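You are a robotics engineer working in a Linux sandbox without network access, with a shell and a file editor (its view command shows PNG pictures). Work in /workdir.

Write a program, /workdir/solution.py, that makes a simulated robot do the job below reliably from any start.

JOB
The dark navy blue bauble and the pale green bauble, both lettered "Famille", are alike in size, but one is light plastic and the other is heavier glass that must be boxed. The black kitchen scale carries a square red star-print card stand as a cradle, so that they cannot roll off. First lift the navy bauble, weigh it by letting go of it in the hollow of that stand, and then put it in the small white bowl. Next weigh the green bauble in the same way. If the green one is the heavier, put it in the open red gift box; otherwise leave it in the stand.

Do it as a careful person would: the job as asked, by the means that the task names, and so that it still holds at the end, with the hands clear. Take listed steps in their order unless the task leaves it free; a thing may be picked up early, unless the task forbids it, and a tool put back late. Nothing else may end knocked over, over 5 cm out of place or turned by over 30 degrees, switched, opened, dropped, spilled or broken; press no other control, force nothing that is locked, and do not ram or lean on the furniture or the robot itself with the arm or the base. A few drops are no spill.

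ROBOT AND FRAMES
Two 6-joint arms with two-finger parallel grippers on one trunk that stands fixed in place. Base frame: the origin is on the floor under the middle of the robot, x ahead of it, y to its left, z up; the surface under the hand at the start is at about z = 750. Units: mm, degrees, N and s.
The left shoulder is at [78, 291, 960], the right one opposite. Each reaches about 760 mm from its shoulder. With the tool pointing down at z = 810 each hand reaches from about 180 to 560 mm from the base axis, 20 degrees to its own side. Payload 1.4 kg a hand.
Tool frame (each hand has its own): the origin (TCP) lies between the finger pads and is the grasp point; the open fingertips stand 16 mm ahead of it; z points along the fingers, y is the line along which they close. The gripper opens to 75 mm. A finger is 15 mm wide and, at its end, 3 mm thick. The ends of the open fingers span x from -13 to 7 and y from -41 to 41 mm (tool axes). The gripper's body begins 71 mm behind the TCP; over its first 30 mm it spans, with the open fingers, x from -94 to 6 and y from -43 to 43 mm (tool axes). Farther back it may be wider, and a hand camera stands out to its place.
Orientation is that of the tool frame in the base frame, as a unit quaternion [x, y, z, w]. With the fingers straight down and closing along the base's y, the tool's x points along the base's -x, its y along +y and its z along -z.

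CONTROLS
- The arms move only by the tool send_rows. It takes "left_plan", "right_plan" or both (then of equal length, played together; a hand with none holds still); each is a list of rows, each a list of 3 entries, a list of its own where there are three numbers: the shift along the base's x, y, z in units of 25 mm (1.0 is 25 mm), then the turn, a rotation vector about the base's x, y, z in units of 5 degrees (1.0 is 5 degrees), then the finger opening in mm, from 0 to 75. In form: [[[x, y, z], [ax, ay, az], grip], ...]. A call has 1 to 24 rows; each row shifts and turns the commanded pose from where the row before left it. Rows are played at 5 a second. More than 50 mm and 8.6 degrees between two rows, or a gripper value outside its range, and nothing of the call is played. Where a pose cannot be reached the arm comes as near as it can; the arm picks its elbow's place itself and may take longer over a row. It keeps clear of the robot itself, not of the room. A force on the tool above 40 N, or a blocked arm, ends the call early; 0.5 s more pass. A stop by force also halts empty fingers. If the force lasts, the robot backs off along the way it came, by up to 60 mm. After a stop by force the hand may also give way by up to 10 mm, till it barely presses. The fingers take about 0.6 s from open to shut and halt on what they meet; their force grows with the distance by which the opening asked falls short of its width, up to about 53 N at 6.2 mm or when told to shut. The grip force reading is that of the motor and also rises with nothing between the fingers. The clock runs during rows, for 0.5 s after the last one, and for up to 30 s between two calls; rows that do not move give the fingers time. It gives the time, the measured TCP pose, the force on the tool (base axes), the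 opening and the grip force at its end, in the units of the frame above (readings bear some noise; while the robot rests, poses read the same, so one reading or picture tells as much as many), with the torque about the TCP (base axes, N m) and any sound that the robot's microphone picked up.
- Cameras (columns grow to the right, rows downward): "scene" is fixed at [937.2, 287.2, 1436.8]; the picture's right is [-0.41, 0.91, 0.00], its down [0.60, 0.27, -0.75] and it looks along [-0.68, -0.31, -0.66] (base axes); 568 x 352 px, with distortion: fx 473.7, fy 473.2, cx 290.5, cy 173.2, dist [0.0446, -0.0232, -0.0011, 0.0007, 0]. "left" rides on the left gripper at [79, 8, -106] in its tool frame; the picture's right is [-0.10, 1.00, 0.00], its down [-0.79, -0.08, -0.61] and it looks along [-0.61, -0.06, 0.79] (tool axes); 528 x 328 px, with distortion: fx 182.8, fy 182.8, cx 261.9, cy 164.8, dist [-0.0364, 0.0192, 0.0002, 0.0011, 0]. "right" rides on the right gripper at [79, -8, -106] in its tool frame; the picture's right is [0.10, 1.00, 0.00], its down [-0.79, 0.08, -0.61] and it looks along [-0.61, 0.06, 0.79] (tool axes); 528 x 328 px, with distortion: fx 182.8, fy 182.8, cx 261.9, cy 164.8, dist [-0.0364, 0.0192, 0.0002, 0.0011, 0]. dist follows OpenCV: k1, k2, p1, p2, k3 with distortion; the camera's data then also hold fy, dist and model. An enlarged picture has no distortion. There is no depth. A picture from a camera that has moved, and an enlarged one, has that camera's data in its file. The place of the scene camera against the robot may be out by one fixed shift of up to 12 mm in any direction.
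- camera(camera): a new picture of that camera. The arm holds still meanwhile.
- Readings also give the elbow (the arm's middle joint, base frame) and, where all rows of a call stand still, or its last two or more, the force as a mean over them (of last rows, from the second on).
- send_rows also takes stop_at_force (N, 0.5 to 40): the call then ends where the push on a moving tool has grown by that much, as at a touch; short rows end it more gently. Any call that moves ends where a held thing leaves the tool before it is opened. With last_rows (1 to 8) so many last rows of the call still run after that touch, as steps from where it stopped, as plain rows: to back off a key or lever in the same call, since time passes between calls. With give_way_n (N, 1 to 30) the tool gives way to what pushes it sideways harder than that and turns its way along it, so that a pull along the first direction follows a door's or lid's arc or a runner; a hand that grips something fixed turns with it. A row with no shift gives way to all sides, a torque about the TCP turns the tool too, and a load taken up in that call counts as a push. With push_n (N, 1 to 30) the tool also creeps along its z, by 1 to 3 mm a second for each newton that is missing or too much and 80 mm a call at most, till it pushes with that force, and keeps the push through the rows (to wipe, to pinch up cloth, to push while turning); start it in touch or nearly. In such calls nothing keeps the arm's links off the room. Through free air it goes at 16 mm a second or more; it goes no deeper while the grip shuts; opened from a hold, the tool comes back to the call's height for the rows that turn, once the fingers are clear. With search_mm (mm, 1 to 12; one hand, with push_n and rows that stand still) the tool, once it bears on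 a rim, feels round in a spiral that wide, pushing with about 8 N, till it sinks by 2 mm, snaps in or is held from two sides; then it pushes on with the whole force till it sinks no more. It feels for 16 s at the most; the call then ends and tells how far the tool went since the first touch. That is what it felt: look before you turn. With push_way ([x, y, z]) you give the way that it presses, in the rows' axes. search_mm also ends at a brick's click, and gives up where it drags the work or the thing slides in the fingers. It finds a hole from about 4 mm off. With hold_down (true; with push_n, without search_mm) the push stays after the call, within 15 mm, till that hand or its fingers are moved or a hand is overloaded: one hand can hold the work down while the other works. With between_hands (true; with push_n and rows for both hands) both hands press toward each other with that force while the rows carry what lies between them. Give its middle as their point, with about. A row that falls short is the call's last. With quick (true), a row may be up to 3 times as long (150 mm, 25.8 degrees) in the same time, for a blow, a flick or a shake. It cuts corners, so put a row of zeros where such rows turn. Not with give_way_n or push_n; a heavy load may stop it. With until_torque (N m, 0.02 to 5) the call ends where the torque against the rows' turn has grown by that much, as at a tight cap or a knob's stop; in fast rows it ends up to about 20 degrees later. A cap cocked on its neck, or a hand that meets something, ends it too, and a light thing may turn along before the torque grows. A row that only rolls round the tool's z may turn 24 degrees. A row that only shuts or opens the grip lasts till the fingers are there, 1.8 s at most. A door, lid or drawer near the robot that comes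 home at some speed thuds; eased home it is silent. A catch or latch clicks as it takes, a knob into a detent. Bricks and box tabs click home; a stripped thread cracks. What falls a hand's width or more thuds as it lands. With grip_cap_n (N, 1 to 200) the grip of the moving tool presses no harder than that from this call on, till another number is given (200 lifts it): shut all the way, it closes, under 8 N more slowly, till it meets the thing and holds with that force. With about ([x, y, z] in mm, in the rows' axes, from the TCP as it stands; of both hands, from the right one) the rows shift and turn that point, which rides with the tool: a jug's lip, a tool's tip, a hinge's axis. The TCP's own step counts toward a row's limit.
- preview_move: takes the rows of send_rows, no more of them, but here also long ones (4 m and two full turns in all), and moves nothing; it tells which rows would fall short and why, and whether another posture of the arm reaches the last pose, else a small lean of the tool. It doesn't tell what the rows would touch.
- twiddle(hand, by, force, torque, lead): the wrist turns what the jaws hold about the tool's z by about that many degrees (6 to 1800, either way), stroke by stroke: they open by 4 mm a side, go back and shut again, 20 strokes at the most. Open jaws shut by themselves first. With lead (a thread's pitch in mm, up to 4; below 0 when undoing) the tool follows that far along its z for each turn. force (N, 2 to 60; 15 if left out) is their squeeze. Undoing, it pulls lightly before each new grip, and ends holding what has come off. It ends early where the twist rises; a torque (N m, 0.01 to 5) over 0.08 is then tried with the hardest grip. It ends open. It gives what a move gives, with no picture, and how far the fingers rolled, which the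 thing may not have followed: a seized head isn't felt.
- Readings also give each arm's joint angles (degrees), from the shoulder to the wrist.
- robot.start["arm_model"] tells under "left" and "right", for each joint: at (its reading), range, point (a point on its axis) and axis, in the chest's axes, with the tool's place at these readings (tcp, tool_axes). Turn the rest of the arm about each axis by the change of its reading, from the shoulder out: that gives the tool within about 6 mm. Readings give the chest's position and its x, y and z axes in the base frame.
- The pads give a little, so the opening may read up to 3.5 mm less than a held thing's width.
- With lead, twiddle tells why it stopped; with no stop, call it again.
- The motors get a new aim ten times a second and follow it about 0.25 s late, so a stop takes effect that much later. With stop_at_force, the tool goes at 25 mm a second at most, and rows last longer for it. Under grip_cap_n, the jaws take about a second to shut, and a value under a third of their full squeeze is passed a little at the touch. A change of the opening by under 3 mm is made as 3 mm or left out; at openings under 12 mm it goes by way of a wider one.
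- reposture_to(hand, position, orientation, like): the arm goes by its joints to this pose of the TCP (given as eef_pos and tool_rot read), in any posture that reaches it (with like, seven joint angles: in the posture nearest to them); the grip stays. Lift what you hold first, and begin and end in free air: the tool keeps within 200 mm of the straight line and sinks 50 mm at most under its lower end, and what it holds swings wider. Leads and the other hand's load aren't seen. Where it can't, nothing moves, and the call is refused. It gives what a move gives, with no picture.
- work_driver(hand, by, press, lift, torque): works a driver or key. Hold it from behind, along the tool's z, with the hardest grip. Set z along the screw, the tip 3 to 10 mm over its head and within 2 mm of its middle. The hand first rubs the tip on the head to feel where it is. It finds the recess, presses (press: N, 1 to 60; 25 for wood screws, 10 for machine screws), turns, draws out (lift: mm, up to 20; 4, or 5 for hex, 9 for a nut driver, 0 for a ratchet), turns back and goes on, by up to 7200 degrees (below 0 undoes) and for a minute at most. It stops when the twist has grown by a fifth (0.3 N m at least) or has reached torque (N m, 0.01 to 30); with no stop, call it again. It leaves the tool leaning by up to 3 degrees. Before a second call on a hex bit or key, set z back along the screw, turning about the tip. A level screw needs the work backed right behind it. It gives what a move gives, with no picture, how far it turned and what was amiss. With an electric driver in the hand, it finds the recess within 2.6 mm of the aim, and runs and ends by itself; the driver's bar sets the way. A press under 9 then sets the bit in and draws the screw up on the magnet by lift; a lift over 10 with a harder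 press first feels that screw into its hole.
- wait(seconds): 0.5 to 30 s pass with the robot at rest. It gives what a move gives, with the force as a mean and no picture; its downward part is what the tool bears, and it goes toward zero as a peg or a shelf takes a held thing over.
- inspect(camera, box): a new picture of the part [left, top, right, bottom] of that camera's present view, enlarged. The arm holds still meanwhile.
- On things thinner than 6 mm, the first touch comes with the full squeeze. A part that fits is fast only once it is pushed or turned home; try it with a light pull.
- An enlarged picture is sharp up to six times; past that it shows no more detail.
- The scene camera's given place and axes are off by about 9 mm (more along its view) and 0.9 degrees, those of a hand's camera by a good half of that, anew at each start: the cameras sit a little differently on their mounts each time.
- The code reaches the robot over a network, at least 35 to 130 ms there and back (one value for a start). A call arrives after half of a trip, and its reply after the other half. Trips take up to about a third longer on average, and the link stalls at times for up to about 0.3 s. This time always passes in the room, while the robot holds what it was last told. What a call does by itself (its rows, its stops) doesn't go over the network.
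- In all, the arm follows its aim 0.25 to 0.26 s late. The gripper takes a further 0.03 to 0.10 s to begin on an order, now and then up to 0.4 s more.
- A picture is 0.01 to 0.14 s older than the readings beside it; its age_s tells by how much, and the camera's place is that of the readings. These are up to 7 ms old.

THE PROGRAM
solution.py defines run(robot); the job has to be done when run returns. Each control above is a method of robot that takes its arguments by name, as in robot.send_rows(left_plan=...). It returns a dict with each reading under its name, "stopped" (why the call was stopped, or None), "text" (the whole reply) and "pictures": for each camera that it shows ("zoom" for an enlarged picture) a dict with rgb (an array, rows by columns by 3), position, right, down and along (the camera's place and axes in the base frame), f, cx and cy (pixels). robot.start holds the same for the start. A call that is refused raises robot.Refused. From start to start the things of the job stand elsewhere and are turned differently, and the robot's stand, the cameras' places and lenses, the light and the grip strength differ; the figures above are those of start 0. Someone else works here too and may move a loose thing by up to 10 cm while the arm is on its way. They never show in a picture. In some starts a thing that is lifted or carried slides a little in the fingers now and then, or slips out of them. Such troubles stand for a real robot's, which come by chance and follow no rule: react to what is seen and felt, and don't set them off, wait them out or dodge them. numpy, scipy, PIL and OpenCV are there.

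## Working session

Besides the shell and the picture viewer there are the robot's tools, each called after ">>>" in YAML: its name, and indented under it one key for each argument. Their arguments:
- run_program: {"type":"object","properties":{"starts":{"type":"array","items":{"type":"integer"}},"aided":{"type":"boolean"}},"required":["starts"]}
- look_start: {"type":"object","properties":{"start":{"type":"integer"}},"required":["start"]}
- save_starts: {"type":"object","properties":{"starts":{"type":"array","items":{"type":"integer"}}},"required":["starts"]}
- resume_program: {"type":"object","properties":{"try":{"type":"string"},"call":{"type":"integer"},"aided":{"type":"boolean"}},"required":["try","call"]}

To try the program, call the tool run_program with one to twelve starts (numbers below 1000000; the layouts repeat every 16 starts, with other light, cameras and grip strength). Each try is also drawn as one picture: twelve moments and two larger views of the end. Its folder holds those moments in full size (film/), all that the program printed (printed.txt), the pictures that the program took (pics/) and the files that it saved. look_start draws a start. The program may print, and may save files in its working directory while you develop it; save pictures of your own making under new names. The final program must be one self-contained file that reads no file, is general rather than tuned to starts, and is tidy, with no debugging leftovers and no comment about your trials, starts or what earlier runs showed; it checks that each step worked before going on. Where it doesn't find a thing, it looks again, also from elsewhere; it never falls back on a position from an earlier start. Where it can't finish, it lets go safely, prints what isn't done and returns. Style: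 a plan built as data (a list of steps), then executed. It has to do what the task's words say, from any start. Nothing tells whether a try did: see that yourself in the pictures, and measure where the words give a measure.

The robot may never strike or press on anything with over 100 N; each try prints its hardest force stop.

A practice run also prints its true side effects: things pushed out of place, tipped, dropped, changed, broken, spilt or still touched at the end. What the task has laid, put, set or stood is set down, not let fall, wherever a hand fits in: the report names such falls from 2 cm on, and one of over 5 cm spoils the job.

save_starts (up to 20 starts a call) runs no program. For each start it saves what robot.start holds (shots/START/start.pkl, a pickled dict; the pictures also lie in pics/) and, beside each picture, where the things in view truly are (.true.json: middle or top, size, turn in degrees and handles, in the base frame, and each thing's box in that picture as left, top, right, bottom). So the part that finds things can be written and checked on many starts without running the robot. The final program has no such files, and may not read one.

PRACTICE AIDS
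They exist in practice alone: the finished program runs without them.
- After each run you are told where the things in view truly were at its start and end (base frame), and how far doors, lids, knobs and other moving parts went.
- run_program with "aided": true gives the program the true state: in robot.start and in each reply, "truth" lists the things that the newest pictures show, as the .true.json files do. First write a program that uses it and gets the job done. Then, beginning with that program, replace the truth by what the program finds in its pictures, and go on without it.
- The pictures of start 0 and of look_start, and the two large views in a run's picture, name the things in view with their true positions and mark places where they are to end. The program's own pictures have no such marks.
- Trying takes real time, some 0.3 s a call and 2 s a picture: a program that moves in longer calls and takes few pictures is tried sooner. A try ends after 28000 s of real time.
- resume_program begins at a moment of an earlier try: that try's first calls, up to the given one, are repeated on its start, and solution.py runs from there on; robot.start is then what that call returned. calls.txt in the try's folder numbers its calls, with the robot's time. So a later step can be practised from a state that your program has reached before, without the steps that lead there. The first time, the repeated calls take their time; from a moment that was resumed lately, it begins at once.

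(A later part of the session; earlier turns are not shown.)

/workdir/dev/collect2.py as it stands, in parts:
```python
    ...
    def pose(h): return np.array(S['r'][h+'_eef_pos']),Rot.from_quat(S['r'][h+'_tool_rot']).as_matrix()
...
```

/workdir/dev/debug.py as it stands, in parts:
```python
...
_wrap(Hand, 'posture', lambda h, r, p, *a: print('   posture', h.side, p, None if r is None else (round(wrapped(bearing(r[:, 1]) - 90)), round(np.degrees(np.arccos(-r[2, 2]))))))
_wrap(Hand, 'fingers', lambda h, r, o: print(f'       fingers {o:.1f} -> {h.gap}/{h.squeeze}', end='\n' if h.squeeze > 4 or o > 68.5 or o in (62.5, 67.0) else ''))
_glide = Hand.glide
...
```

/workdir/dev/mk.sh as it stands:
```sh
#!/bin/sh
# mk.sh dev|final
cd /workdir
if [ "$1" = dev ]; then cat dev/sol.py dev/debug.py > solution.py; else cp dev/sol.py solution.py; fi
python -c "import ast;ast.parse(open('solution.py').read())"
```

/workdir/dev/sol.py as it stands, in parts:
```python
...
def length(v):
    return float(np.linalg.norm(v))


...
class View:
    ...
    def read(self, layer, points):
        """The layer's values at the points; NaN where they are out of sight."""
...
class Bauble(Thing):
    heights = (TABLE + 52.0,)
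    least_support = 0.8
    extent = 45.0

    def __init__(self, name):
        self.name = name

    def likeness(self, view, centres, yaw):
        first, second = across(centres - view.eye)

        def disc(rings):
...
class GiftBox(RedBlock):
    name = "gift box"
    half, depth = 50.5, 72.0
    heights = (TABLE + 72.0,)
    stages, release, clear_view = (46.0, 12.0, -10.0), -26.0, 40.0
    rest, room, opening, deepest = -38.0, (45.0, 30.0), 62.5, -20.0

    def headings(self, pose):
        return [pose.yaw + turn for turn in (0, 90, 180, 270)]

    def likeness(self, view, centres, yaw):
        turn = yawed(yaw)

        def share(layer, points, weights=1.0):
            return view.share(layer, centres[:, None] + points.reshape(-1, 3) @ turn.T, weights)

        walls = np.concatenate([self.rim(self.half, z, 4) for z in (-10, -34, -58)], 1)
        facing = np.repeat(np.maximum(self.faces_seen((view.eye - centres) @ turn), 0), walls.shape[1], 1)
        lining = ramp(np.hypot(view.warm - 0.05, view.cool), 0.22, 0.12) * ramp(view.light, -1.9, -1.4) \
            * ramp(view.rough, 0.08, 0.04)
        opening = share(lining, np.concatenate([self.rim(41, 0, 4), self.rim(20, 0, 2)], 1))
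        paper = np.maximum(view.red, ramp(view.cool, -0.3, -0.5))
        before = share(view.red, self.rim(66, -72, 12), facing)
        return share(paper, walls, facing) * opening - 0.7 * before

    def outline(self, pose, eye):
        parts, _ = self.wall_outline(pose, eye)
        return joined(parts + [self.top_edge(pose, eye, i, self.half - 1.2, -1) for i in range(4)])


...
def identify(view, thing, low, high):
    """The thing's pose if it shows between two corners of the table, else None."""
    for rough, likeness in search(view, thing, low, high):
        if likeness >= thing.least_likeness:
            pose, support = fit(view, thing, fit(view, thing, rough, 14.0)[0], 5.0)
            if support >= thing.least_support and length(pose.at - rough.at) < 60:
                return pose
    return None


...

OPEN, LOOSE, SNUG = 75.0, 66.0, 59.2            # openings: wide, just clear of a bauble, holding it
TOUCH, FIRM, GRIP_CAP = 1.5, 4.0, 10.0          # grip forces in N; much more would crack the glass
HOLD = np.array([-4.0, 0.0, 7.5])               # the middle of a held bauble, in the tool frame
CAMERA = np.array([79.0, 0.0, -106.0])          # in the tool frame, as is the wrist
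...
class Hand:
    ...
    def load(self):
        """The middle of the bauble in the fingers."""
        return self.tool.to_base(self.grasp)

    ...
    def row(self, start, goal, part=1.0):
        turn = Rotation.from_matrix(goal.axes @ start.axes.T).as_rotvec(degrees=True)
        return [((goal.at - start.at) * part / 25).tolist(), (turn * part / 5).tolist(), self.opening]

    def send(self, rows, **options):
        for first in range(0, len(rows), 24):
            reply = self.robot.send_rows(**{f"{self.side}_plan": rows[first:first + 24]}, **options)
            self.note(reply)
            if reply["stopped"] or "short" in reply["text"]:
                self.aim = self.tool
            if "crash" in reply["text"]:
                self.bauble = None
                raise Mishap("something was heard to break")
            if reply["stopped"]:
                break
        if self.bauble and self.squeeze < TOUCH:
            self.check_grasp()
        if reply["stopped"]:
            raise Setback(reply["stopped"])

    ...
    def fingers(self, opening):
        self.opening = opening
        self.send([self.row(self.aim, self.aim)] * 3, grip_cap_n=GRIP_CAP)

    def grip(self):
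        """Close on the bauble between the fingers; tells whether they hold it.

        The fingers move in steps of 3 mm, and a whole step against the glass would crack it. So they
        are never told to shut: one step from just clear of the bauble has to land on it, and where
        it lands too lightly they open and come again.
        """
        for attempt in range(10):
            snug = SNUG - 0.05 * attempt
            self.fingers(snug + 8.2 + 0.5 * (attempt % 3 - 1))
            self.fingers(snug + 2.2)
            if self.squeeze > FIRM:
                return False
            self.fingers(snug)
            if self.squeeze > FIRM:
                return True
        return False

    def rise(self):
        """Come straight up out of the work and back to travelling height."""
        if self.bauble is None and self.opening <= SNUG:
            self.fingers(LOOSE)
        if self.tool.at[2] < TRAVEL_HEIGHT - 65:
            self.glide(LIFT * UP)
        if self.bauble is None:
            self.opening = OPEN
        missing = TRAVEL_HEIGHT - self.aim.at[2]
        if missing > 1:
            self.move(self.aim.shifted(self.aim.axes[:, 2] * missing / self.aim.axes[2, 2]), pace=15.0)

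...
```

```bash
cd /workdir && ls runs/021_start3 dev; for n in 013 015 019 020 021 022 023; do echo "=== $n"; for f in runs/${n}_start3/*.py; do [ -f $f ] && cat $f | head -45; done; done
```

```text
dev:
brief.sh
col.py
collect1.py
collect2.py
common.py
debug.py
exp1.py
exp2.py
fits.py
kin.py
lcd.pkl
logtile.py
m1.png
m2.png
m3.png
mk.sh
mont.py
offl.py
percep.py
sol.py
t_ba.py
t_ball.py
t_col.py
t_fing.py
t_fing2.py
t_gly.py
t_lcd.py
t_lcd2.py
t_maps.py
t_ocr.py
t_plat.py
t_plat2.py
t_scene.py
t_tall.py
t_tgt.py
tile.py
trace.py

runs/021_start3:
calls.txt
film
film.png
printed.txt
solution.py
=== 013
def run(robot):
    def show(tag, r):
        print(tag, r['time_s'], 'gap', r['right_finger_gap'], 'ff', r['right_finger_force'], 'F', r['right_force'], 'pos', r['right_eef_pos'], r['stopped'], [l for l in r['text'].split('\n') if 'heard' in l])
    show('start', robot.start)
    Z = [0, 0, 0]
    show('shut', robot.send_rows(right_plan=[[Z, Z, 0]], grip_cap_n=7))
    for k in range(5):
        show('wait', robot.wait(seconds=0.5))
    for k in range(3):
        show('again', robot.send_rows(right_plan=[[Z, Z, 0]] * 3, grip_cap_n=7))
=== 015
def run(robot):
    def show(tag, r):
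        print(tag, r['time_s'], 'gap', r['right_finger_gap'], 'ff', r['right_finger_force'], 'F', r['right_force'], 'pos', r['right_eef_pos'], r['stopped'], [l for l in r['text'].split('\n') if 'heard' in l])
        return r['stopped']
    Z = [0, 0, 0]
    show('steps', robot.send_rows(right_plan=[[Z, Z, g] for g in (71, 67.5, 64, 61, 58, 55, 55)], grip_cap_n=7))
    for c in (9, 11, 13, 16, 19, 22, 26, 30, 36, 44, 53):
        if show(f'cap {c}', robot.send_rows(right_plan=[[Z, Z, 50]] * 4, grip_cap_n=c)): break
=== 019
def run(robot):
    Z = [0, 0, 0]
    def go(g, n=2, quick=False, **k):
        return robot.send_rows(right_plan=[[[0, 0, 0.002 * (-1) ** i if quick else 0], Z, g] for i in range(n)], **k)
    go(70, grip_cap_n=200)
    for quick in (False, True):
      for start in (63.5, 65, 67):
        print('moving' if quick else 'still ', 'from', start, end=': ')
        for asked in (59.6, 59.2, 58.8, 58.4):
            print(f' [{asked}]', end=' ')
            for k in range(4):
                go(start); r = go(asked, 2, quick)
                print(f"{r['right_finger_force']:.0f}", end=' ')
        print(r['right_finger_gap'])
=== 020
def run(robot):
    Z = [0, 0, 0]
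    def go(g, n=2, quick=False, **k):
        return robot.send_rows(right_plan=[[[0, 0, 0.002 * (-1) ** i if quick else 0], Z, g] for i in range(n)], **k)
    for cap in (7, 4, 2, 1):
      for start in (75, 73.5):
        print('cap', cap, 'from', start, end=': ')
        for n in (1, 2, 3, 4, 5, 6, 8, 10):
            go(68, grip_cap_n=200); t = go(start)['time_s']; r = go(0, n, True, grip_cap_n=cap)
            print(f"{r['time_s'] - t:.1f}s {r['right_finger_gap']}/{r['right_finger_force']:.0f} |", end=' ')
        print()
=== 021
def run(robot):
    Z = [0, 0, 0]
    sign = [1]
    def go(g, n=2, quick=False, **k):
        rows = []
        for i in range(n):
            sign[0] *= -1 if quick else 1
            rows.append([[0, 0, 0.06 * sign[0] if quick else 0], Z, g])
        return robot.send_rows(right_plan=rows, **k)
    for start in (66, 65.3, 64.6, 64, 75):
        print('from', start, end=': ')
        for n in ((1, 1, 1, 2, 2, 2, 3, 3, 4, 4) if start < 70 else (1, 1, 2, 2, 3, 3, 4, 4, 5, 5, 6, 6)):
            go(71 if start < 70 else 66, grip_cap_n=200); a = go(start); r = go(0, n, True, grip_cap_n=7)
            print(f"{a['right_finger_gap']} {r['time_s'] - a['time_s']:.1f}s {r['right_finger_gap']}/{r['right_finger_force']:.0f} |", end=' ')
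        print()
=== 022
def run(robot):
    Z = [0, 0, 0]
    sign = [1]
    class Broke(Exception): pass
    def go(g, n=2, quick=False, **k):
        rows = []
        for i in range(n):
            sign[0] *= -1 if quick else 1
            rows.append([[0, 0, 0.06 * sign[0] if quick else 0], Z, g])
        r = robot.send_rows(right_plan=rows, **k)
        if 'crash' in r['text']: print('BROKE at', g, k); raise Broke
        return r
    try:
        for cap0 in (200, 7):
          for start in (64.4, 62.4, 61.4):
            print('cap0', cap0, 'from', start, end=': ')
            for t in range(9):
                go(70, grip_cap_n=cap0); a = go(start); r = go(59.4, 3, grip_cap_n=7)
                s = f"{a['right_finger_gap']}>{r['right_finger_gap']}/{r['right_finger_force']:.1f}"
                if r['right_finger_force'] > 2:
                    r = go(0, 1 + t % 3, True); s += f">{r['right_finger_force']:.0f}"
                print(s, end=' | ')
            print()
    except Broke: pass
=== 023
def run(robot):
    Z = [0, 0, 0]
    class Broke(Exception): pass
    def go(g, n=2, **k):
        r = robot.send_rows(right_plan=[[Z, Z, g]] * n, **k)
        if 'crash' in r['text']: print('BROKE at', g, k); raise Broke
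        return r
    try:
        for asked in (59.6, 59.2):
         for cap0 in (200, 10):
          for start in (64.4, 61.4):
            print('asked', asked, 'cap0', cap0, 'from', start, end=': ')
            for t in range(8):
                go(70, grip_cap_n=cap0); a = go(start); r = go(asked, 3, grip_cap_n=10)
                print(f"{a['right_finger_gap']}>{r['right_finger_gap']}/{r['right_finger_force']:.0f}", end=' ')
            print()
    except Broke: pass
```

```bash
cd /workdir && sed -n 48,68p runs/024_start10/printed.txt | cut -c1-200; cat > solution.py <<'EOF'
import collections
def run(robot):
    Z = [0, 0, 0]
    def go(g, n=3, **k):
        r = robot.send_rows(left_plan=[[Z, Z, g]] * n, grip_cap_n=10, **k)
        return r['left_finger_gap'], r['left_finger_force']
    out = []
    for t in range(120):
        a = go(67.4 + 0.5 * (t % 3 - 1)); b = go(61.4); c = go(59.2)
        out.append((a[0], b[0], c[0], c[1]))
    for o in out: print('%.1f %.1f %.1f/%.0f' % o, end=' | ')
    print(' ' * 3000)
EOF
```

```text
       glide [  7.1   4.  -34.2] -> [-6 -3 23] [-3 -2 12] [1 0 0] lead [-0.8  2.1 -5. ]
   [92 90.0] track l navy baub [331.9  86.3 811.1] sup 1.00 tool [-5.1 -0.3 28.6] true [331.  84. 815.]
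       glide [  5.5   2.6 -20.2] -> [-3 -2 10] [-1 0 0] lead [-0.1  2.8 -4.9]
   [95 92.9] track l navy baub [332.1  85.5 811.7] sup 1.00 tool [-4.4 -1.1  6.8] true [331.  84. 815.]
       fingers 66.9 -> 65.9/0.0       fingers 61.4 -> 63.2/0.2       fingers 59.2 -> 59.7/3.9       fingers 67.4 -> 67.5/0.1       fingers 61.4 -> 61.6/0.1       fingers 59.2 -> 58.9/56.0
     grasp [-5.1 -0.3  5. ] fit [-5.1 -0.3  5. ] sup 1.00 gap 58.9 ff 56.0
       glide [ 0.  0. 48.] -> [ -4  4 -45] [ 1  0 -25] [ 0  0 -12] [1 0 0] lead [ 2.8 -0.7  6.3]
     grasp [-5.1 -0.1  4.8] fit [-5.1 -0.1  4.8] sup 1.00 gap 58.9 ff 55.2
   posture left [383.  224.  798.5] (30, 14)
   [112 111.4] spot l white bow [363.4 241.  792.5] sup 0.99 off [ 19.9 -11.3 108.3] true [ 20.  -10.  105.5] at [365.  238.  798.5]
   posture left [363.3 241.1 787.5] (30, 14)
   [116 113.2] spot l white bow [363.9 240.3 792.2] sup 1.00 off [ -2.2   4.9 107. ] true [  1.    5.  105.5] at [365.  238.  798.5]
       glide [  2.2  -4.9 -61. ] -> [ 0 4 53] [-1 3 29] [-1 2 15] [1 0 0] lead [-1.3 -1.5 -3.3]
     grasp [-5.3 -0.1  5.1] fit [-5.3 -0.1  5.1] sup 1.00 gap 58.9 ff 56.0
   [122 119.2] track l white bow [364.3 238.1 794.2] sup 1.00 off [ 3.  -0.  44.3] true [ 4.   2.  44.5] at [365.  238.  798.5]
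       glide [ -3.    0.  -30.3] -> [ 2 0 16] [1 0 0] lead [-2.1 -1.4 -3.7]
     grasp [-5.4 -0.2  5.2] fit [-5.4 -0.2  5.2] sup 1.00 gap 58.9 ff 56.1
   [126 122.1] track l white bow [365.2 238.  794.7] sup 1.00 off [ 1.4 -0.2 13.4] true [ 2.   2.  14.5] at [365.  238.  798.5]
       glide [ -1.4   0.2 -18.4] -> [1 0 8] [ 1 -1 1] lead [-3.  -0.8 -3.7]
       fingers 67.0 -> 66.7/0.0
       glide [ 0.  0. 48.] -> [ -5  1 -43] [ -1  0 -26] [ 0  0 -11] [ 1 0 -1] lead [ 2.  -2.4  5.8]
```

>>> resume_program:
  try: "024_start10"
  call: 95
  aided: true

```text
start 10: the program ran to its end; ended at 558 s after 360 calls; force stops 0; side effects: fur bauble is still touched; picture: runs/025_start10/film.png
truly, at the start (base frame, mm): bauble middle [491.0, -46.0, 814.0], turned -27.0 degrees; red star-print card stand top [331.0, 81.0, 785.0], turned -93.0 degrees; bead bowl top [365.0, 238.0, 754.0], turned -8.0 degrees; bauble middle [592.0, -45.0, 801.0], turned -32.0 degrees; star-print card stand middle [331.0, 81.0, 781.0], turned -90.0 degrees; weighing bowl middle [365.0, 238.0, 774.0], turned -8.0 degrees; kitchen scale middle [313.0, 80.0, 761.0], turned -90.0 degrees; bauble cap middle [514.0, 101.0, 795.0], turned -25.0 degrees; bauble middle [499.0, 70.0, 786.0], turned -25.0 degrees; bauble cap middle [393.0, -579.0, 830.0], turned -56.0 degrees; kitchen scale tare button middle [227.0, 26.0, 774.0], slid to -0.0 (shut 0.0, open 2.0); bauble middle [379.0, -572.0, 797.0], turned -56.0 degrees; acrylic disc middle [350.0, -456.0, 751.0], turned -70.0 degrees; wooden peg middle [213.0, -413.0, 746.0], turned -90.0 degrees; eighteen euro price card middle [285.0, -548.0, 753.0], turned -86.0 degrees; bauble cap middle [507.0, -15.0, 823.0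], turned -27.0 degrees
truly, at the end (base frame, mm): bauble middle [330.0, 86.0, 815.0], turned -28.0 degrees; red star-print card stand top [329.0, 83.0, 785.0], turned -93.0 degrees; bead bowl top [365.0, 238.0, 754.0], turned -8.0 degrees; bauble middle [592.0, -45.0, 801.0], turned -32.0 degrees; gift box top [318.0, -87.0, 754.0], turned 26.0 degrees; star-print card stand middle [329.0, 83.0, 781.0], turned -90.0 degrees; bauble cap middle [348.0, 119.0, 817.0], turned -28.0 degrees; kitchen scale middle [313.0, 80.0, 761.0], turned -90.0 degrees; kitchen scale tare button middle [227.0, 26.0, 774.0], slid to -0.0 (shut 0.0, open 2.0); weighing bowl middle [365.0, 238.0, 774.0], turned -8.0 degrees; gift box middle [318.0, -87.0, 786.0], turned 26.0 degrees; bauble middle [499.0, 70.0, 786.0], turned -25.0 degrees; bauble cap middle [514.0, 101.0, 795.0], turned -25.0 degrees; christmas disc price card middle [327.0, -234.0, 787.0], turned -72.0 degrees; acrylic disc middle [317.0, -353.0, 751.0], turned -60.0 degrees; wooden peg middle [213.0, -413.0, 746.0], turned -90.0 degrees
truly, parts that move: kitchen scale tare button slides from 0 (shut) to 2 (open) mm: -0 at the start, -0 to -0 on the way, -0 at the end
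```

```bash
cd /workdir && cat runs/025_start10/printed.txt | tr -s ' ' | fold -w 220
```

```text
65.9 62.0 59.3/7 | 67.5 61.2 59.3/6 | 68.2 61.2 59.3/6 | 67.5 60.5 60.5/0 | 67.5 60.5 60.5/0 | 68.2 62.4 59.3/6 | 67.5 61.2 59.3/6 | 67.5 61.2 59.3/6 | 68.2 61.2 58.9/56 | 66.7 60.8 60.8/0 | 67.9 60.8 60.8/0 | 67.9 60.8 
60.8/0 | 66.7 60.8 60.8/0 | 67.9 60.8 60.8/0 | 67.9 61.6 59.3/9 | 67.1 61.2 59.3/7 | 67.5 61.2 59.3/6 | 68.2 62.4 58.9/56 | 66.7 60.8 60.8/0 | 67.9 62.0 59.7/4 | 67.5 61.6 59.3/9 | 67.1 61.2 59.3/7 | 67.5 61.2 59.3/6 | 6
8.2 62.4 58.9/14 | 67.1 60.8 59.3/7 | 67.5 61.2 59.3/6 | 67.5 61.2 59.3/5 | 67.5 61.2 59.3/6 | 67.5 61.2 59.3/6 | 68.2 61.2 59.3/6 | 67.5 61.2 59.3/7 | 67.5 61.2 59.3/6 | 68.2 62.4 58.9/56 | 66.7 60.8 60.8/0 | 67.9 61.6 
59.7/5 | 67.5 61.2 59.3/6 | 67.5 61.6 59.3/5 | 67.5 61.2 59.3/6 | 67.5 61.2 59.3/5 | 67.5 61.2 59.3/6 | 67.5 61.2 59.3/6 | 68.2 62.4 58.9/56 | 66.7 60.8 60.8/0 | 67.9 61.6 59.7/5 | 67.5 61.2 59.3/6 | 67.5 61.2 58.9/56 | 
67.9 61.6 59.3/9 | 68.2 62.4 58.9/56 | 66.7 60.8 60.8/0 | 67.9 61.6 59.7/4 | 67.5 60.5 60.5/0 | 66.7 60.5 60.5/0 | 67.5 61.2 59.3/5 | 67.5 61.2 59.3/6 | 67.5 61.6 59.3/5 | 67.5 61.2 59.3/6 | 67.5 61.2 59.3/6 | 67.5 61.2 
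59.3/11 | 67.1 61.2 59.3/7 | 68.2 62.4 59.7/2 | 66.7 62.8 58.9/14 | 67.1 61.2 59.3/7 | 68.2 62.4 58.9/56 | 66.7 60.8 60.8/0 | 67.9 61.6 59.7/4 | 67.5 61.6 59.3/6 | 66.3 60.5 60.5/0 | 67.5 61.2 59.3/10 | 68.2 62.0 59.7/3 
| 66.7 60.5 60.5/0 | 67.5 61.6 58.9/56 | 67.9 61.6 59.7/5 | 66.7 60.5 60.5/0 | 67.5 61.6 59.3/5 | 67.5 61.6 59.3/6 | 66.3 60.5 60.5/0 | 67.5 61.2 59.3/6 | 67.5 61.2 59.3/6 | 67.5 61.2 59.3/6 | 67.5 61.2 59.3/6 | 68.2 62.
4 58.9/14 | 67.1 60.8 59.3/8 | 67.5 61.2 59.3/7 | 68.2 62.4 59.7/2 | 66.7 60.8 60.8/0 | 67.9 61.6 59.7/5 | 67.5 61.6 59.3/10 | 67.1 61.2 59.3/7 | 67.5 61.2 59.3/6 | 68.2 62.4 59.3/6 | 67.5 61.6 58.9/56 | 67.9 61.6 59.7/5
 | 67.5 61.6 58.9/56 | 66.7 62.8 58.9/13 | 67.1 61.2 59.3/7 | 68.2 62.4 58.9/55 | 66.7 60.8 60.8/0 | 67.9 62.0 59.7/4 | 67.5 61.6 59.3/5 | 66.3 62.4 58.9/14 | 67.1 61.2 59.3/7 | 68.2 62.4 59.7/2 | 66.7 60.5 60.5/0 | 67.5
 61.6 59.3/5 | 67.5 60.5 60.5/0 | 66.3 60.5 60.5/0 | 67.5 61.6 59.3/5 | 67.5 61.2 59.3/6 | 67.5 61.2 59.3/6 | 67.5 60.5 60.5/0 | 68.2 62.4 58.9/14 | 67.1 63.2 58.9/57 | 67.9 61.6 59.7/4 | 67.5 61.6 59.3/9 | 67.1 63.2 59.
7/3 | 67.5 61.6 59.3/4 | 67.5 61.2 59.3/6 | 67.5 61.2 59.3/6 | 67.5 61.2 59.3/6 | 68.2 62.4 58.9/14 | 
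```

```bash
cd /workdir && sed -n 83,87p runs/024_start10/printed.txt | cut -c1-200;  sed -n 119,123p runs/024_start10/printed.txt | cut -c1-200; cat > solution.py <<'EOF'
def run(robot):
    Z = [0, 0, 0]
    class Broke(Exception): pass
    def go(g, n=3, **k):
        r = robot.send_rows(right_plan=[[Z, Z, g]] * n, grip_cap_n=10, **k)
        if 'crash' in r['text']: print('BROKE', g, r['right_finger_gap'], r['right_finger_force']); raise Broke
        return r['right_finger_gap'], r['right_finger_force']
    try:
      for t in range(120):
        a = go(67.4 + 0.5 * (t % 3 - 1)); b = go(61.4); print('%.1f' % b[0], end=' '); c = go(59.2)
        print('%.1f/%.0f' % c, end=' | ')
    except Broke: pass
    print(' ' * 3000)
EOF
```

```text
   [165 164.8] track r green bau [598.  -50.6 789.7] sup 0.99 tool [-8.2 -1.   2.1] true [592. -45. 801.]
       glide [ 1.1 -0.6  6.9] -> [-1 0 -4] [1 0 1] lead [ 1.6 -1.4  3.5]
   [168 167.2] track r green bau [598.2 -50.3 789.7] sup 1.00 tool [-3.   0.3  8. ] true [592. -45. 801.]
       fingers 66.9 -> 65.9/0.0       fingers 61.4 -> 62.0/0.0       fingers 59.2 -> 59.3/7.0
     grasp [-1.5  0.4  4.2] fit [-1.5  0.4  4.2] sup 1.00 gap 59.3 ff 7.0
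   [233 227.7] track r green bau [338.1  78.1 810.3] sup 1.00 tool [-7.2  1.1  7.8] true [330.  90. 814.]
       glide [2.4 2.4 0.5] -> [-1 -3 -3] [1 1 1] lead [ 0.5 -0.7 -2.3]
   [236 230.1] track r green bau [336.9  78.  810.7] sup 1.00 tool [-1.3  0.1  7.2] true [330.  90. 814.]
       fingers 66.9 -> 65.9/0.1       fingers 61.4 -> 62.0/0.0       fingers 59.2 -> 59.3/7.1
     grasp [-2.5  0.7  7.4] fit [-2.5  0.7  7.4] sup 1.00 gap 59.3 ff 7.1
```

>>> resume_program:
  try: "024_start10"
  call: 236

```text
start 10: the program ran to its end; ended at 437 s after 159 calls; force stops 0; side effects: fur bauble/cap on the floor; fur bauble broken; stand spare was pushed out of place; fur bauble/cap was pushed out of place; picture: runs/026_start10/film.png
truly, at the start (base frame, mm): bauble middle [491.0, -46.0, 814.0], turned -27.0 degrees; red star-print card stand top [331.0, 81.0, 785.0], turned -93.0 degrees; bead bowl top [365.0, 238.0, 754.0], turned -8.0 degrees; bauble middle [592.0, -45.0, 801.0], turned -32.0 degrees; star-print card stand middle [331.0, 81.0, 781.0], turned -90.0 degrees; weighing bowl middle [365.0, 238.0, 774.0], turned -8.0 degrees; kitchen scale middle [313.0, 80.0, 761.0], turned -90.0 degrees; bauble cap middle [514.0, 101.0, 795.0], turned -25.0 degrees; bauble middle [499.0, 70.0, 786.0], turned -25.0 degrees; bauble cap middle [393.0, -579.0, 830.0], turned -56.0 degrees; kitchen scale tare button middle [227.0, 26.0, 774.0], slid to -0.0 (shut 0.0, open 2.0); bauble middle [379.0, -572.0, 797.0], turned -56.0 degrees; acrylic disc middle [350.0, -456.0, 751.0], turned -70.0 degrees; wooden peg middle [213.0, -413.0, 746.0], turned -90.0 degrees; eighteen euro price card middle [285.0, -548.0, 753.0], turned -86.0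 degrees; bauble cap middle [507.0, -15.0, 823.0], turned -27.0 degrees
truly, at the end (base frame, mm): bauble middle [365.0, 239.0, 785.0], turned -26.0 degrees; red star-print card stand top [422.0, 100.0, 784.0], turned -114.0 degrees; bead bowl top [365.0, 238.0, 754.0], turned -8.0 degrees; bauble middle [7001.0, -16998.0, -60001.0], turned -45.0 degrees; kitchen scale middle [312.0, 82.0, 761.0], turned -91.0 degrees; star-print card stand middle [422.0, 100.0, 781.0], turned -111.0 degrees; weighing bowl middle [365.0, 238.0, 774.0], turned -8.0 degrees; bauble middle [500.0, 69.0, 787.0], turned -23.0 degrees; gift box middle [318.0, -87.0, 786.0], turned 26.0 degrees; bauble cap middle [513.0, 100.0, 796.0], turned -23.0 degrees; bauble cap middle [381.0, 271.0, 794.0], turned -26.0 degrees; bauble middle [607.0, 43.0, 788.0], turned -51.0 degrees; bauble cap middle [538.0, -123.0, 794.0], turned -32.0 degrees; bauble cap middle [635.0, 34.0, 809.0], turned -51.0 degrees; bauble middle [520.0, -153.0, 787.0], turned -32.0 degrees; christmas disc price card middle [327.0, -234.0, 787.0], turned -72.0 degrees
truly, parts that move: kitchen scale tare button slides from 0 (shut) to 2 (open) mm: -0 at the start, -0 to -0 on the way, -0 at the end
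```

```bash
cd /workdir && cat runs/026_start10/printed.txt | tr -s ' ' | fold -w 220
```

```text
62.0 59.3/7 | 61.2 59.3/7 | 62.0 59.7/2 | 62.8 59.3/5 | 60.5 60.5/0 | 62.4 59.3/6 | 60.5 60.5/0 | 61.2 59.3/6 | 61.2 59.3/6 | 61.2 59.3/6 | 61.2 59.3/6 | 61.2 59.3/6 | 60.5 60.5/0 | 61.2 59.3/6 | 62.0 59.7/3 | 60.5 60.5/
0 | 60.5 60.5/0 | 61.6 59.3/9 | 63.2 59.7/3 | 60.5 60.5/0 | 61.6 59.3/4 | 61.6 59.3/9 | 60.8 59.3/7 | 62.0 59.3/6 | 60.1 60.1/0 | 60.1 60.1/0 | 61.2 59.3/7 | 60.5 60.5/0 | 60.5 60.5/0 | 61.6 59.7/4 | 62.4 59.3/5 | 60.5 6
0.5/0 | 61.2 59.3/6 | 61.2 59.3/5 | 61.2 59.3/6 | 62.4 59.3/6 | 61.2 59.3/6 | 61.2 59.3/6 | 62.4 59.3/6 | 61.2 59.3/6 | 60.5 60.5/0 | 61.2 59.3/6 | 61.2 59.3/6 | 61.2 59.3/6 | 61.2 59.3/6 | 61.2 59.3/6 | 61.2 59.3/6 | 61
.2 59.3/6 | 60.5 60.5/0 | 61.2 59.3/6 | 61.2 59.3/6 | 61.2 59.3/7 | 61.2 BROKE 59.2 59.3 0.0
 
```

```bash
cd /workdir && cat > solution.py <<'EOF'
import collections, pickle
def run(robot):
    Z = [0, 0, 0]
    T = [robot.start['time_s']]
    def go(g, n=3, cap=None):
        k = {} if cap is None else dict(grip_cap_n=cap)
        r = robot.send_rows(left_plan=[[Z, Z, g]] * n, **k)
        dt, T[0] = r['time_s'] - T[0], r['time_s']
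        return r['left_finger_gap'], r['left_finger_force'], round(dt, 1)
    P = {
      'nocap 59.2': [(67.4, 2, 200), (61.4, 3, None), (59.2, 3, None)],
      'nocap 58.4': [(67.4, 2, 200), (61.4, 3, None), (58.35, 3, None)],
      'nocap 1row': [(67.4, 1, 200), (61.4, 1, None), (59.2, 1, None)],
      'cap5 59.2': [(67.4, 2, 200), (61.4, 3, None), (59.2, 3, 5)],
      'cap10 59.2': [(67.4, 2, 200), (61.4, 3, None), (59.2, 3, 10)],
      'cap2 shut': [(70, 2, 200), (0, 1, 2)],
      'cap6 shut': [(70, 2, 200), (0, 1, 6)],
      'cap12 shut': [(70, 2, 200), (0, 1, 12)],
    }
    log = {}
    for name, seq in P.items():
        log[name] = out = [[go(*s) for s in seq] for t in range(70)]
        print(name, sorted(collections.Counter(round(o[-1][1]) for o in out).items()))
        print('   dur', sorted(collections.Counter(o[-1][2] for o in out).items()), 'events', [(o[-2][0], o[-1][0], o[-1][2]) for o in out if o[-1][1] > 20])
    pickle.dump(log, open('grip.pkl', 'wb'))
    print(' ' * 3000)
EOF
```

```text
(no output)
```

>>> resume_program:
  try: "024_start10"
  call: 95

```text
start 10: the program ran to its end; ended at 1900 s after 1470 calls; force stops 0; side effects: fur bauble is still touched; picture: runs/027_start10/film.png
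truly, at the start (base frame, mm): bauble middle [491.0, -46.0, 814.0], turned -27.0 degrees; red star-print card stand top [331.0, 81.0, 785.0], turned -93.0 degrees; bead bowl top [365.0, 238.0, 754.0], turned -8.0 degrees; bauble middle [592.0, -45.0, 801.0], turned -32.0 degrees; star-print card stand middle [331.0, 81.0, 781.0], turned -90.0 degrees; weighing bowl middle [365.0, 238.0, 774.0], turned -8.0 degrees; kitchen scale middle [313.0, 80.0, 761.0], turned -90.0 degrees; bauble cap middle [514.0, 101.0, 795.0], turned -25.0 degrees; bauble middle [499.0, 70.0, 786.0], turned -25.0 degrees; bauble cap middle [393.0, -579.0, 830.0], turned -56.0 degrees; kitchen scale tare button middle [227.0, 26.0, 774.0], slid to -0.0 (shut 0.0, open 2.0); bauble middle [379.0, -572.0, 797.0], turned -56.0 degrees; acrylic disc middle [350.0, -456.0, 751.0], turned -70.0 degrees; wooden peg middle [213.0, -413.0, 746.0], turned -90.0 degrees; eighteen euro price card middle [285.0, -548.0, 753.0], turned -86.0 degrees; bauble cap middle [507.0, -15.0, 823.0], turned -27.0 degrees
truly, at the end (base frame, mm): bauble middle [331.0, 87.0, 814.0], turned -30.0 degrees; red star-print card stand top [330.0, 84.0, 784.0], turned -93.0 degrees; bead bowl top [365.0, 238.0, 754.0], turned -8.0 degrees; bauble middle [592.0, -45.0, 801.0], turned -32.0 degrees; gift box top [318.0, -87.0, 754.0], turned 26.0 degrees; star-print card stand middle [330.0, 84.0, 781.0], turned -90.0 degrees; kitchen scale middle [313.0, 81.0, 761.0], turned -90.0 degrees; kitchen scale tare button middle [226.0, 26.0, 774.0], slid to -0.0 (shut 0.0, open 2.0); weighing bowl middle [365.0, 238.0, 774.0], turned -8.0 degrees; gift box middle [318.0, -87.0, 786.0], turned 26.0 degrees; bauble middle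 [499.0, 70.0, 786.0], turned -25.0 degrees; bauble cap middle [514.0, 101.0, 795.0], turned -25.0 degrees; christmas disc price card middle [327.0, -234.0, 787.0], turned -72.0 degrees; acrylic disc middle [317.0, -353.0, 751.0], turned -60.0 degrees; wooden peg middle [213.0, -413.0, 746.0], turned -90.0 degrees; acrylic disc middle [394.0, -287.0, 751.0], turned -52.0 degrees
truly, parts that move: kitchen scale tare button slides from 0 (shut) to 2 (open) mm: -0 at the start, -0 to -0 on the way, -0 at the end
```

```bash
cd /workdir && cat runs/027_start10/printed.txt | tr -s ' ' | cut -c1-500
```

```text
nocap 59.2 [(5, 4), (6, 65), (8, 1)]
 dur [(1.0, 1), (1.1, 40), (1.2, 27), (1.3, 2)] events []
nocap 58.4 [(5, 1), (6, 64), (7, 5)]
 dur [(1.1, 28), (1.2, 42)] events []
nocap 1row [(5, 4), (6, 64), (7, 2)]
 dur [(0.7, 1), (0.8, 22), (1.2, 24), (1.3, 23)] events []
cap5 59.2 [(4, 4), (5, 5), (6, 18), (7, 8), (8, 2), (9, 8), (10, 1), (11, 3), (12, 2), (55, 2), (56, 17)]
 dur [(0.9, 1), (1.1, 20), (1.2, 49)] events [(61.2, 58.9, 1.2), (60.8, 58.9, 1.1), (61.2, 58.9, 1.2), (61.2, 58.9, 1.1), (61.2, 58.9, 1.1), (61.2, 58.9, 1.2), (61.2, 58.9, 1.2), (61.2, 58.9, 1.1), (61.2, 58.9, 1.2), (61.2, 58.9, 1.2), (61.2, 58.9, 1.2), (61.2, 58.9, 1.1), (61.2, 58.9, 1.1), (61.2, 58.9, 1.1), (61.2, 58.9, 1.2), (61.2, 58.9, 1.2), (61.2, 58.9, 1.2), (61.2, 58.9, 1.2), (61.2, 58.9, 1.2)]
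cap10 59.2 [(5, 7), (6, 52), (7, 6), (9, 1), (10, 2), (56, 2)]
 dur [(1.0, 2), (1.1, 20), (1.2, 47), (1.7, 1)] events [(61.2, 58.9, 1.2), (61.2, 58.9, 1.1)]
cap2 shut [(5, 4), (6, 49), (7, 16), (22, 1)]
 dur [(1.3, 1), (1.4, 15), (1.5, 12), (1.6, 3), (1.8, 1), (2.0, 4), (2.1, 30), (2.2, 1), (2.3, 2), (2.4, 1)] events [(70.2, 58.9, 1.8)]
cap6 shut [(5, 3), (6, 21), (7, 26), (8, 1), (10, 9), (11, 10)]
 dur [(1.3, 1), (1.4, 10), (1.5, 18), (1.6, 17), (1.8, 1), (2.0, 2), (2.1, 20), (2.2, 1)] events []
cap12 shut [(7, 6), (8, 23), (11, 3), (12, 6), (13, 2), (15, 14), (16, 15), (22, 1)]
 dur [(1.3, 4), (1.4, 25), (1.5, 23), (1.6, 15), (1.8, 2), (2.1, 1)] events [(69.8, 58.9, 1.4)]
 
```

```bash
cd /workdir && python - <<'EOF'
import pickle, collections
log = pickle.load(open('runs/027_start10/grip.pkl','rb'))
for k in list(log)[:5]:
    o = log[k]
    print(k, 'wide', sorted(collections.Counter(x[0][0] for x in o).items()), 'pre', sorted(collections.Counter(x[1][0] for x in o).items()))
    print('   ', sorted(collections.Counter((x[1][0], round(x[2][1])) for x in o).items()))
EOF
```

```text
nocap 59.2 wide [(67.1, 1), (67.5, 69)] pre [(60.8, 1), (61.2, 69)]
    [((60.8, 8), 1), ((61.2, 5), 4), ((61.2, 6), 65)]
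nocap 58.4 wide [(67.5, 70)] pre [(61.2, 70)]
    [((61.2, 5), 1), ((61.2, 6), 64), ((61.2, 7), 5)]
nocap 1row wide [(67.5, 70)] pre [(61.2, 70)]
    [((61.2, 5), 4), ((61.2, 6), 64), ((61.2, 7), 2)]
cap5 59.2 wide [(67.1, 15), (67.5, 36), (67.9, 19)] pre [(60.8, 1), (61.2, 50), (61.6, 19)]
    [((60.8, 56), 1), ((61.2, 6), 18), ((61.2, 7), 8), ((61.2, 10), 1), ((61.2, 11), 3), ((61.2, 12), 2), ((61.2, 55), 2), ((61.2, 56), 16), ((61.6, 4), 4), ((61.6, 5), 5), ((61.6, 8), 2), ((61.6, 9), 8)]
cap10 59.2 wide [(67.1, 4), (67.5, 64), (67.9, 2)] pre [(61.2, 68), (61.6, 2)]
    [((61.2, 5), 6), ((61.2, 6), 52), ((61.2, 7), 6), ((61.2, 10), 2), ((61.2, 56), 2), ((61.6, 5), 1), ((61.6, 9), 1)]
```

```bash
cd /workdir && cat > /tmp/ed.py <<'EOF'
import re
p='/workdir/dev/sol.py'; s=open(p).read()
def rep(a,b,n=1):
    global s
    assert s.count(a)==n,(a,s.count(a))
    s=s.replace(a,b)
rep('''OPEN, LOOSE, SNUG = 75.0, 66.0, 59.2            # openings: wide, just clear of a bauble, holding it
TOUCH, FIRM, GRIP_CAP = 1.5, 4.0, 10.0          # grip forces in N; much more would crack the glass
''','''OPEN, LOOSE, SNUG = 75.0, 66.0, 58.4            # openings: wide, clear of a bauble, holding it gently
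FINGER_STEP = 3.0                               # the least change of the opening
TOUCH, FIRM = 1.5, 4.0                          # grip forces in N
''')
rep("self.send([self.row(self.aim, self.aim)] * 3, grip_cap_n=GRIP_CAP)","self.send([self.row(self.aim, self.aim)] * 3)")
rep('''    def send(self, rows, **options):
        for first in range(0, len(rows), 24):
            reply = self.robot.send_rows(**{f"{self.side}_plan": rows[first:first + 24]}, **options)''','''    def send(self, rows):
        for first in range(0, len(rows), 24):
            reply = self.robot.send_rows(**{f"{self.side}_plan": rows[first:first + 24]})''')
a=s.index('        The fingers move in steps of 3 mm'); b=s.index('    def rise(self)')
s=s[:a]+'''        A whole finger step against the glass would crack it, and a grip cap is passed at the touch.
        So the fingers are never told to shut: their steps are laid out so that the last one ends just
        within the bauble's width. Where that is too light, they open and come again a little closer.
        """
        snug = SNUG
        for _ in range(6):
            for steps in (3, 2, 1):
                self.fingers(snug + steps * FINGER_STEP)
                if self.squeeze > FIRM:
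                    return False
            if self.gap > self.opening - 0.8:
                self.fingers(snug)
                if self.squeeze > FIRM:
                    return True
                snug -= 0.4
            self.fingers(OPEN)
        return False

'''+s[b:]
rep("rest, room, opening, deepest = -38.0, (45.0, 30.0), 62.5, -20.0","rest, room, opening, deepest = -38.0, (45.0, 30.0), 62.0, -20.0")
rep("if support >= thing.least_support and length(pose.at - rough.at) < 60:","if support >= 0.45 and length(pose.at - rough.at) < 60:")
rep("    least_support = 0.8\n","    least_support = 0.7\n")
open(p,'w').write(s)
p='/workdir/dev/debug.py'; s=open(p).read()
rep("o in (62.5, 67.0)","o in (62.0, 67.0)")
open(p,'w').write(s)
EOF
python /tmp/ed.py
cat > solution.py <<'EOF'
import collections
def run(robot):
    Z = [0, 0, 0]
    class Broke(Exception): pass
    def go(g, n=3, **k):
        r = robot.send_rows(right_plan=[[Z, Z, g]] * n, **k)
        if 'crash' in r['text']: print('BROKE', g, r['right_finger_gap'], r['right_finger_force']); raise Broke
        return r['right_finger_gap'], r['right_finger_force']
    out = []
    try:
      for t in range(300):
        go(75); go(67.4); go(64.4); b = go(61.4); c = go(58.4)
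        out.append((b[0], round(c[1])))
    except Broke: pass
    print(len(out), sorted(collections.Counter(out).items()))
    print(' ' * 3000)
EOF
```

```text
(no output)
```

>>> resume_program:
  try: "024_start10"
  call: 236

```text
start 10: the program ran to its end; ended at 243 s after 10 calls; force stops 0; side effects: fur bauble/cap on the floor; fur bauble broken; fur bauble/cap was pushed out of place; picture: runs/028_start10/film.png
truly, at the start (base frame, mm): bauble middle [491.0, -46.0, 814.0], turned -27.0 degrees; red star-print card stand top [331.0, 81.0, 785.0], turned -93.0 degrees; bead bowl top [365.0, 238.0, 754.0], turned -8.0 degrees; bauble middle [592.0, -45.0, 801.0], turned -32.0 degrees; star-print card stand middle [331.0, 81.0, 781.0], turned -90.0 degrees; weighing bowl middle [365.0, 238.0, 774.0], turned -8.0 degrees; kitchen scale middle [313.0, 80.0, 761.0], turned -90.0 degrees; bauble cap middle [514.0, 101.0, 795.0], turned -25.0 degrees; bauble middle [499.0, 70.0, 786.0], turned -25.0 degrees; bauble cap middle [393.0, -579.0, 830.0], turned -56.0 degrees; kitchen scale tare button middle [227.0, 26.0, 774.0], slid to -0.0 (shut 0.0, open 2.0); bauble middle [379.0, -572.0, 797.0], turned -56.0 degrees; acrylic disc middle [350.0, -456.0, 751.0], turned -70.0 degrees; wooden peg middle [213.0, -413.0, 746.0], turned -90.0 degrees; eighteen euro price card middle [285.0, -548.0, 753.0], turned -86.0 degrees; bauble cap middle [507.0, -15.0, 823.0], turned -27.0 degrees
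truly, at the end (base frame, mm): bauble middle [366.0, 243.0, 785.0], turned -23.0 degrees; red star-print card stand top [333.0, 87.0, 784.0], turned -98.0 degrees; bead bowl top [366.0, 242.0, 754.0], turned -1.0 degrees; bauble middle [7001.0, -16998.0, -60001.0], turned -46.0 degrees; gift box top [318.0, -87.0, 754.0], turned 26.0 degrees; star-print card stand middle [333.0, 87.0, 781.0], turned -95.0 degrees; kitchen scale middle [313.0, 80.0, 761.0], turned -90.0 degrees; kitchen scale tare button middle [227.0, 26.0, 774.0], slid to -0.0 (shut 0.0, open 2.0); weighing bowl middle [366.0, 242.0, 774.0], turned -1.0 degrees; bauble middle [499.0, 70.0, 786.0], turned -25.0 degrees; gift box middle [318.0, -87.0, 786.0], turned 26.0 degrees; bauble cap middle [514.0, 101.0, 795.0], turned -25.0 degrees; bauble cap middle [381.0, 275.0, 794.0], turned -23.0 degrees; bauble middle [607.0, 43.0, 788.0], turned -51.0 degrees; bauble cap middle [538.0, -123.0, 794.0], turned -32.0 degrees; bauble cap middle [635.0, 34.0, 809.0], turned -51.0 degrees
truly, parts that move: kitchen scale tare button slides from 0 (shut) to 2 (open) mm: -0 at the start, -0 to -0 on the way, -0 at the end
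```

```bash
cd /workdir && cat runs/028_start10/printed.txt | tr -s ' ' | cut -c1-600
```

```text
BROKE 58.4 58.1 0.2
1 [((60.8, 7), 1)]
 
```

```bash
cd /workdir && sed -i 's/^    out = \[\]/    out = []; go(75, grip_cap_n=200)/' solution.py && cat solution.py | sed -n 8,14p
```

```text
        return r['right_finger_gap'], r['right_finger_force']
    out = []; go(75, grip_cap_n=200)
    try:
      for t in range(300):
        go(75); go(67.4); go(64.4); b = go(61.4); c = go(58.4)
        out.append((b[0], round(c[1])))
    except Broke: pass
```

>>> resume_program:
  try: "024_start10"
  call: 236

```text
start 10: the program ran to its end; ended at 2091 s after 1501 calls; force stops 0; side effects: fur bauble is still touched; picture: runs/029_start10/film.png
truly, at the start (base frame, mm): bauble middle [491.0, -46.0, 814.0], turned -27.0 degrees; red star-print card stand top [331.0, 81.0, 785.0], turned -93.0 degrees; bead bowl top [365.0, 238.0, 754.0], turned -8.0 degrees; bauble middle [592.0, -45.0, 801.0], turned -32.0 degrees; star-print card stand middle [331.0, 81.0, 781.0], turned -90.0 degrees; weighing bowl middle [365.0, 238.0, 774.0], turned -8.0 degrees; kitchen scale middle [313.0, 80.0, 761.0], turned -90.0 degrees; bauble cap middle [514.0, 101.0, 795.0], turned -25.0 degrees; bauble middle [499.0, 70.0, 786.0], turned -25.0 degrees; bauble cap middle [393.0, -579.0, 830.0], turned -56.0 degrees; kitchen scale tare button middle [227.0, 26.0, 774.0], slid to -0.0 (shut 0.0, open 2.0); bauble middle [379.0, -572.0, 797.0], turned -56.0 degrees; acrylic disc middle [350.0, -456.0, 751.0], turned -70.0 degrees; wooden peg middle [213.0, -413.0, 746.0], turned -90.0 degrees; eighteen euro price card middle [285.0, -548.0, 753.0], turned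 -86.0 degrees; bauble cap middle [507.0, -15.0, 823.0], turned -27.0 degrees
truly, at the end (base frame, mm): bauble middle [365.0, 239.0, 785.0], turned -26.0 degrees; red star-print card stand top [330.0, 85.0, 784.0], turned -93.0 degrees; bead bowl top [365.0, 238.0, 754.0], turned -8.0 degrees; bauble middle [331.0, 88.0, 814.0], turned -46.0 degrees; gift box top [318.0, -87.0, 754.0], turned 26.0 degrees; star-print card stand middle [330.0, 85.0, 781.0], turned -90.0 degrees; bauble cap middle [353.0, 113.0, 797.0], turned -46.0 degrees; kitchen scale middle [313.0, 80.0, 761.0], turned -90.0 degrees; kitchen scale tare button middle [227.0, 26.0, 774.0], slid to -0.0 (shut 0.0, open 2.0); weighing bowl middle [365.0, 238.0, 774.0], turned -8.0 degrees; bauble middle [499.0, 70.0, 786.0], turned -25.0 degrees; gift box middle [318.0, -87.0, 786.0], turned 26.0 degrees; bauble cap middle [514.0, 101.0, 795.0], turned -25.0 degrees; bauble cap middle [381.0, 271.0, 794.0], turned -26.0 degrees; bauble middle [607.0, 43.0, 788.0], turned -51.0 degrees; bauble cap middle [538.0, -123.0, 794.0], turned -32.0 degrees
truly, parts that move: kitchen scale tare button slides from 0 (shut) to 2 (open) mm: -0 at the start, -0 to -0 on the way, -0 at the end
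```

```bash
cd /workdir && cat runs/029_start10/printed.txt | tr -s ' ' | cut -c1-600
```

```text
300 [((60.8, 6), 14), ((60.8, 7), 243), ((60.8, 8), 43)]
 
```

```bash
cd /workdir && grep -n "GRIP_CAP\|grip_cap\|FINGER_STEP\|support >= 0.45" dev/sol.py; sed -i 's/if self.gap > self.opening - 0.8:/if self.gap > self.opening - 1.0:/' dev/sol.py && dev/mk.sh dev && ls runs | tail -3
```

```text
539:            if support >= 0.45 and length(pose.at - rough.at) < 60:
610:FINGER_STEP = 3.0                               # the least change of the opening
724:                self.fingers(snug + steps * FINGER_STEP)
027_start10
028_start10
029_start10
```

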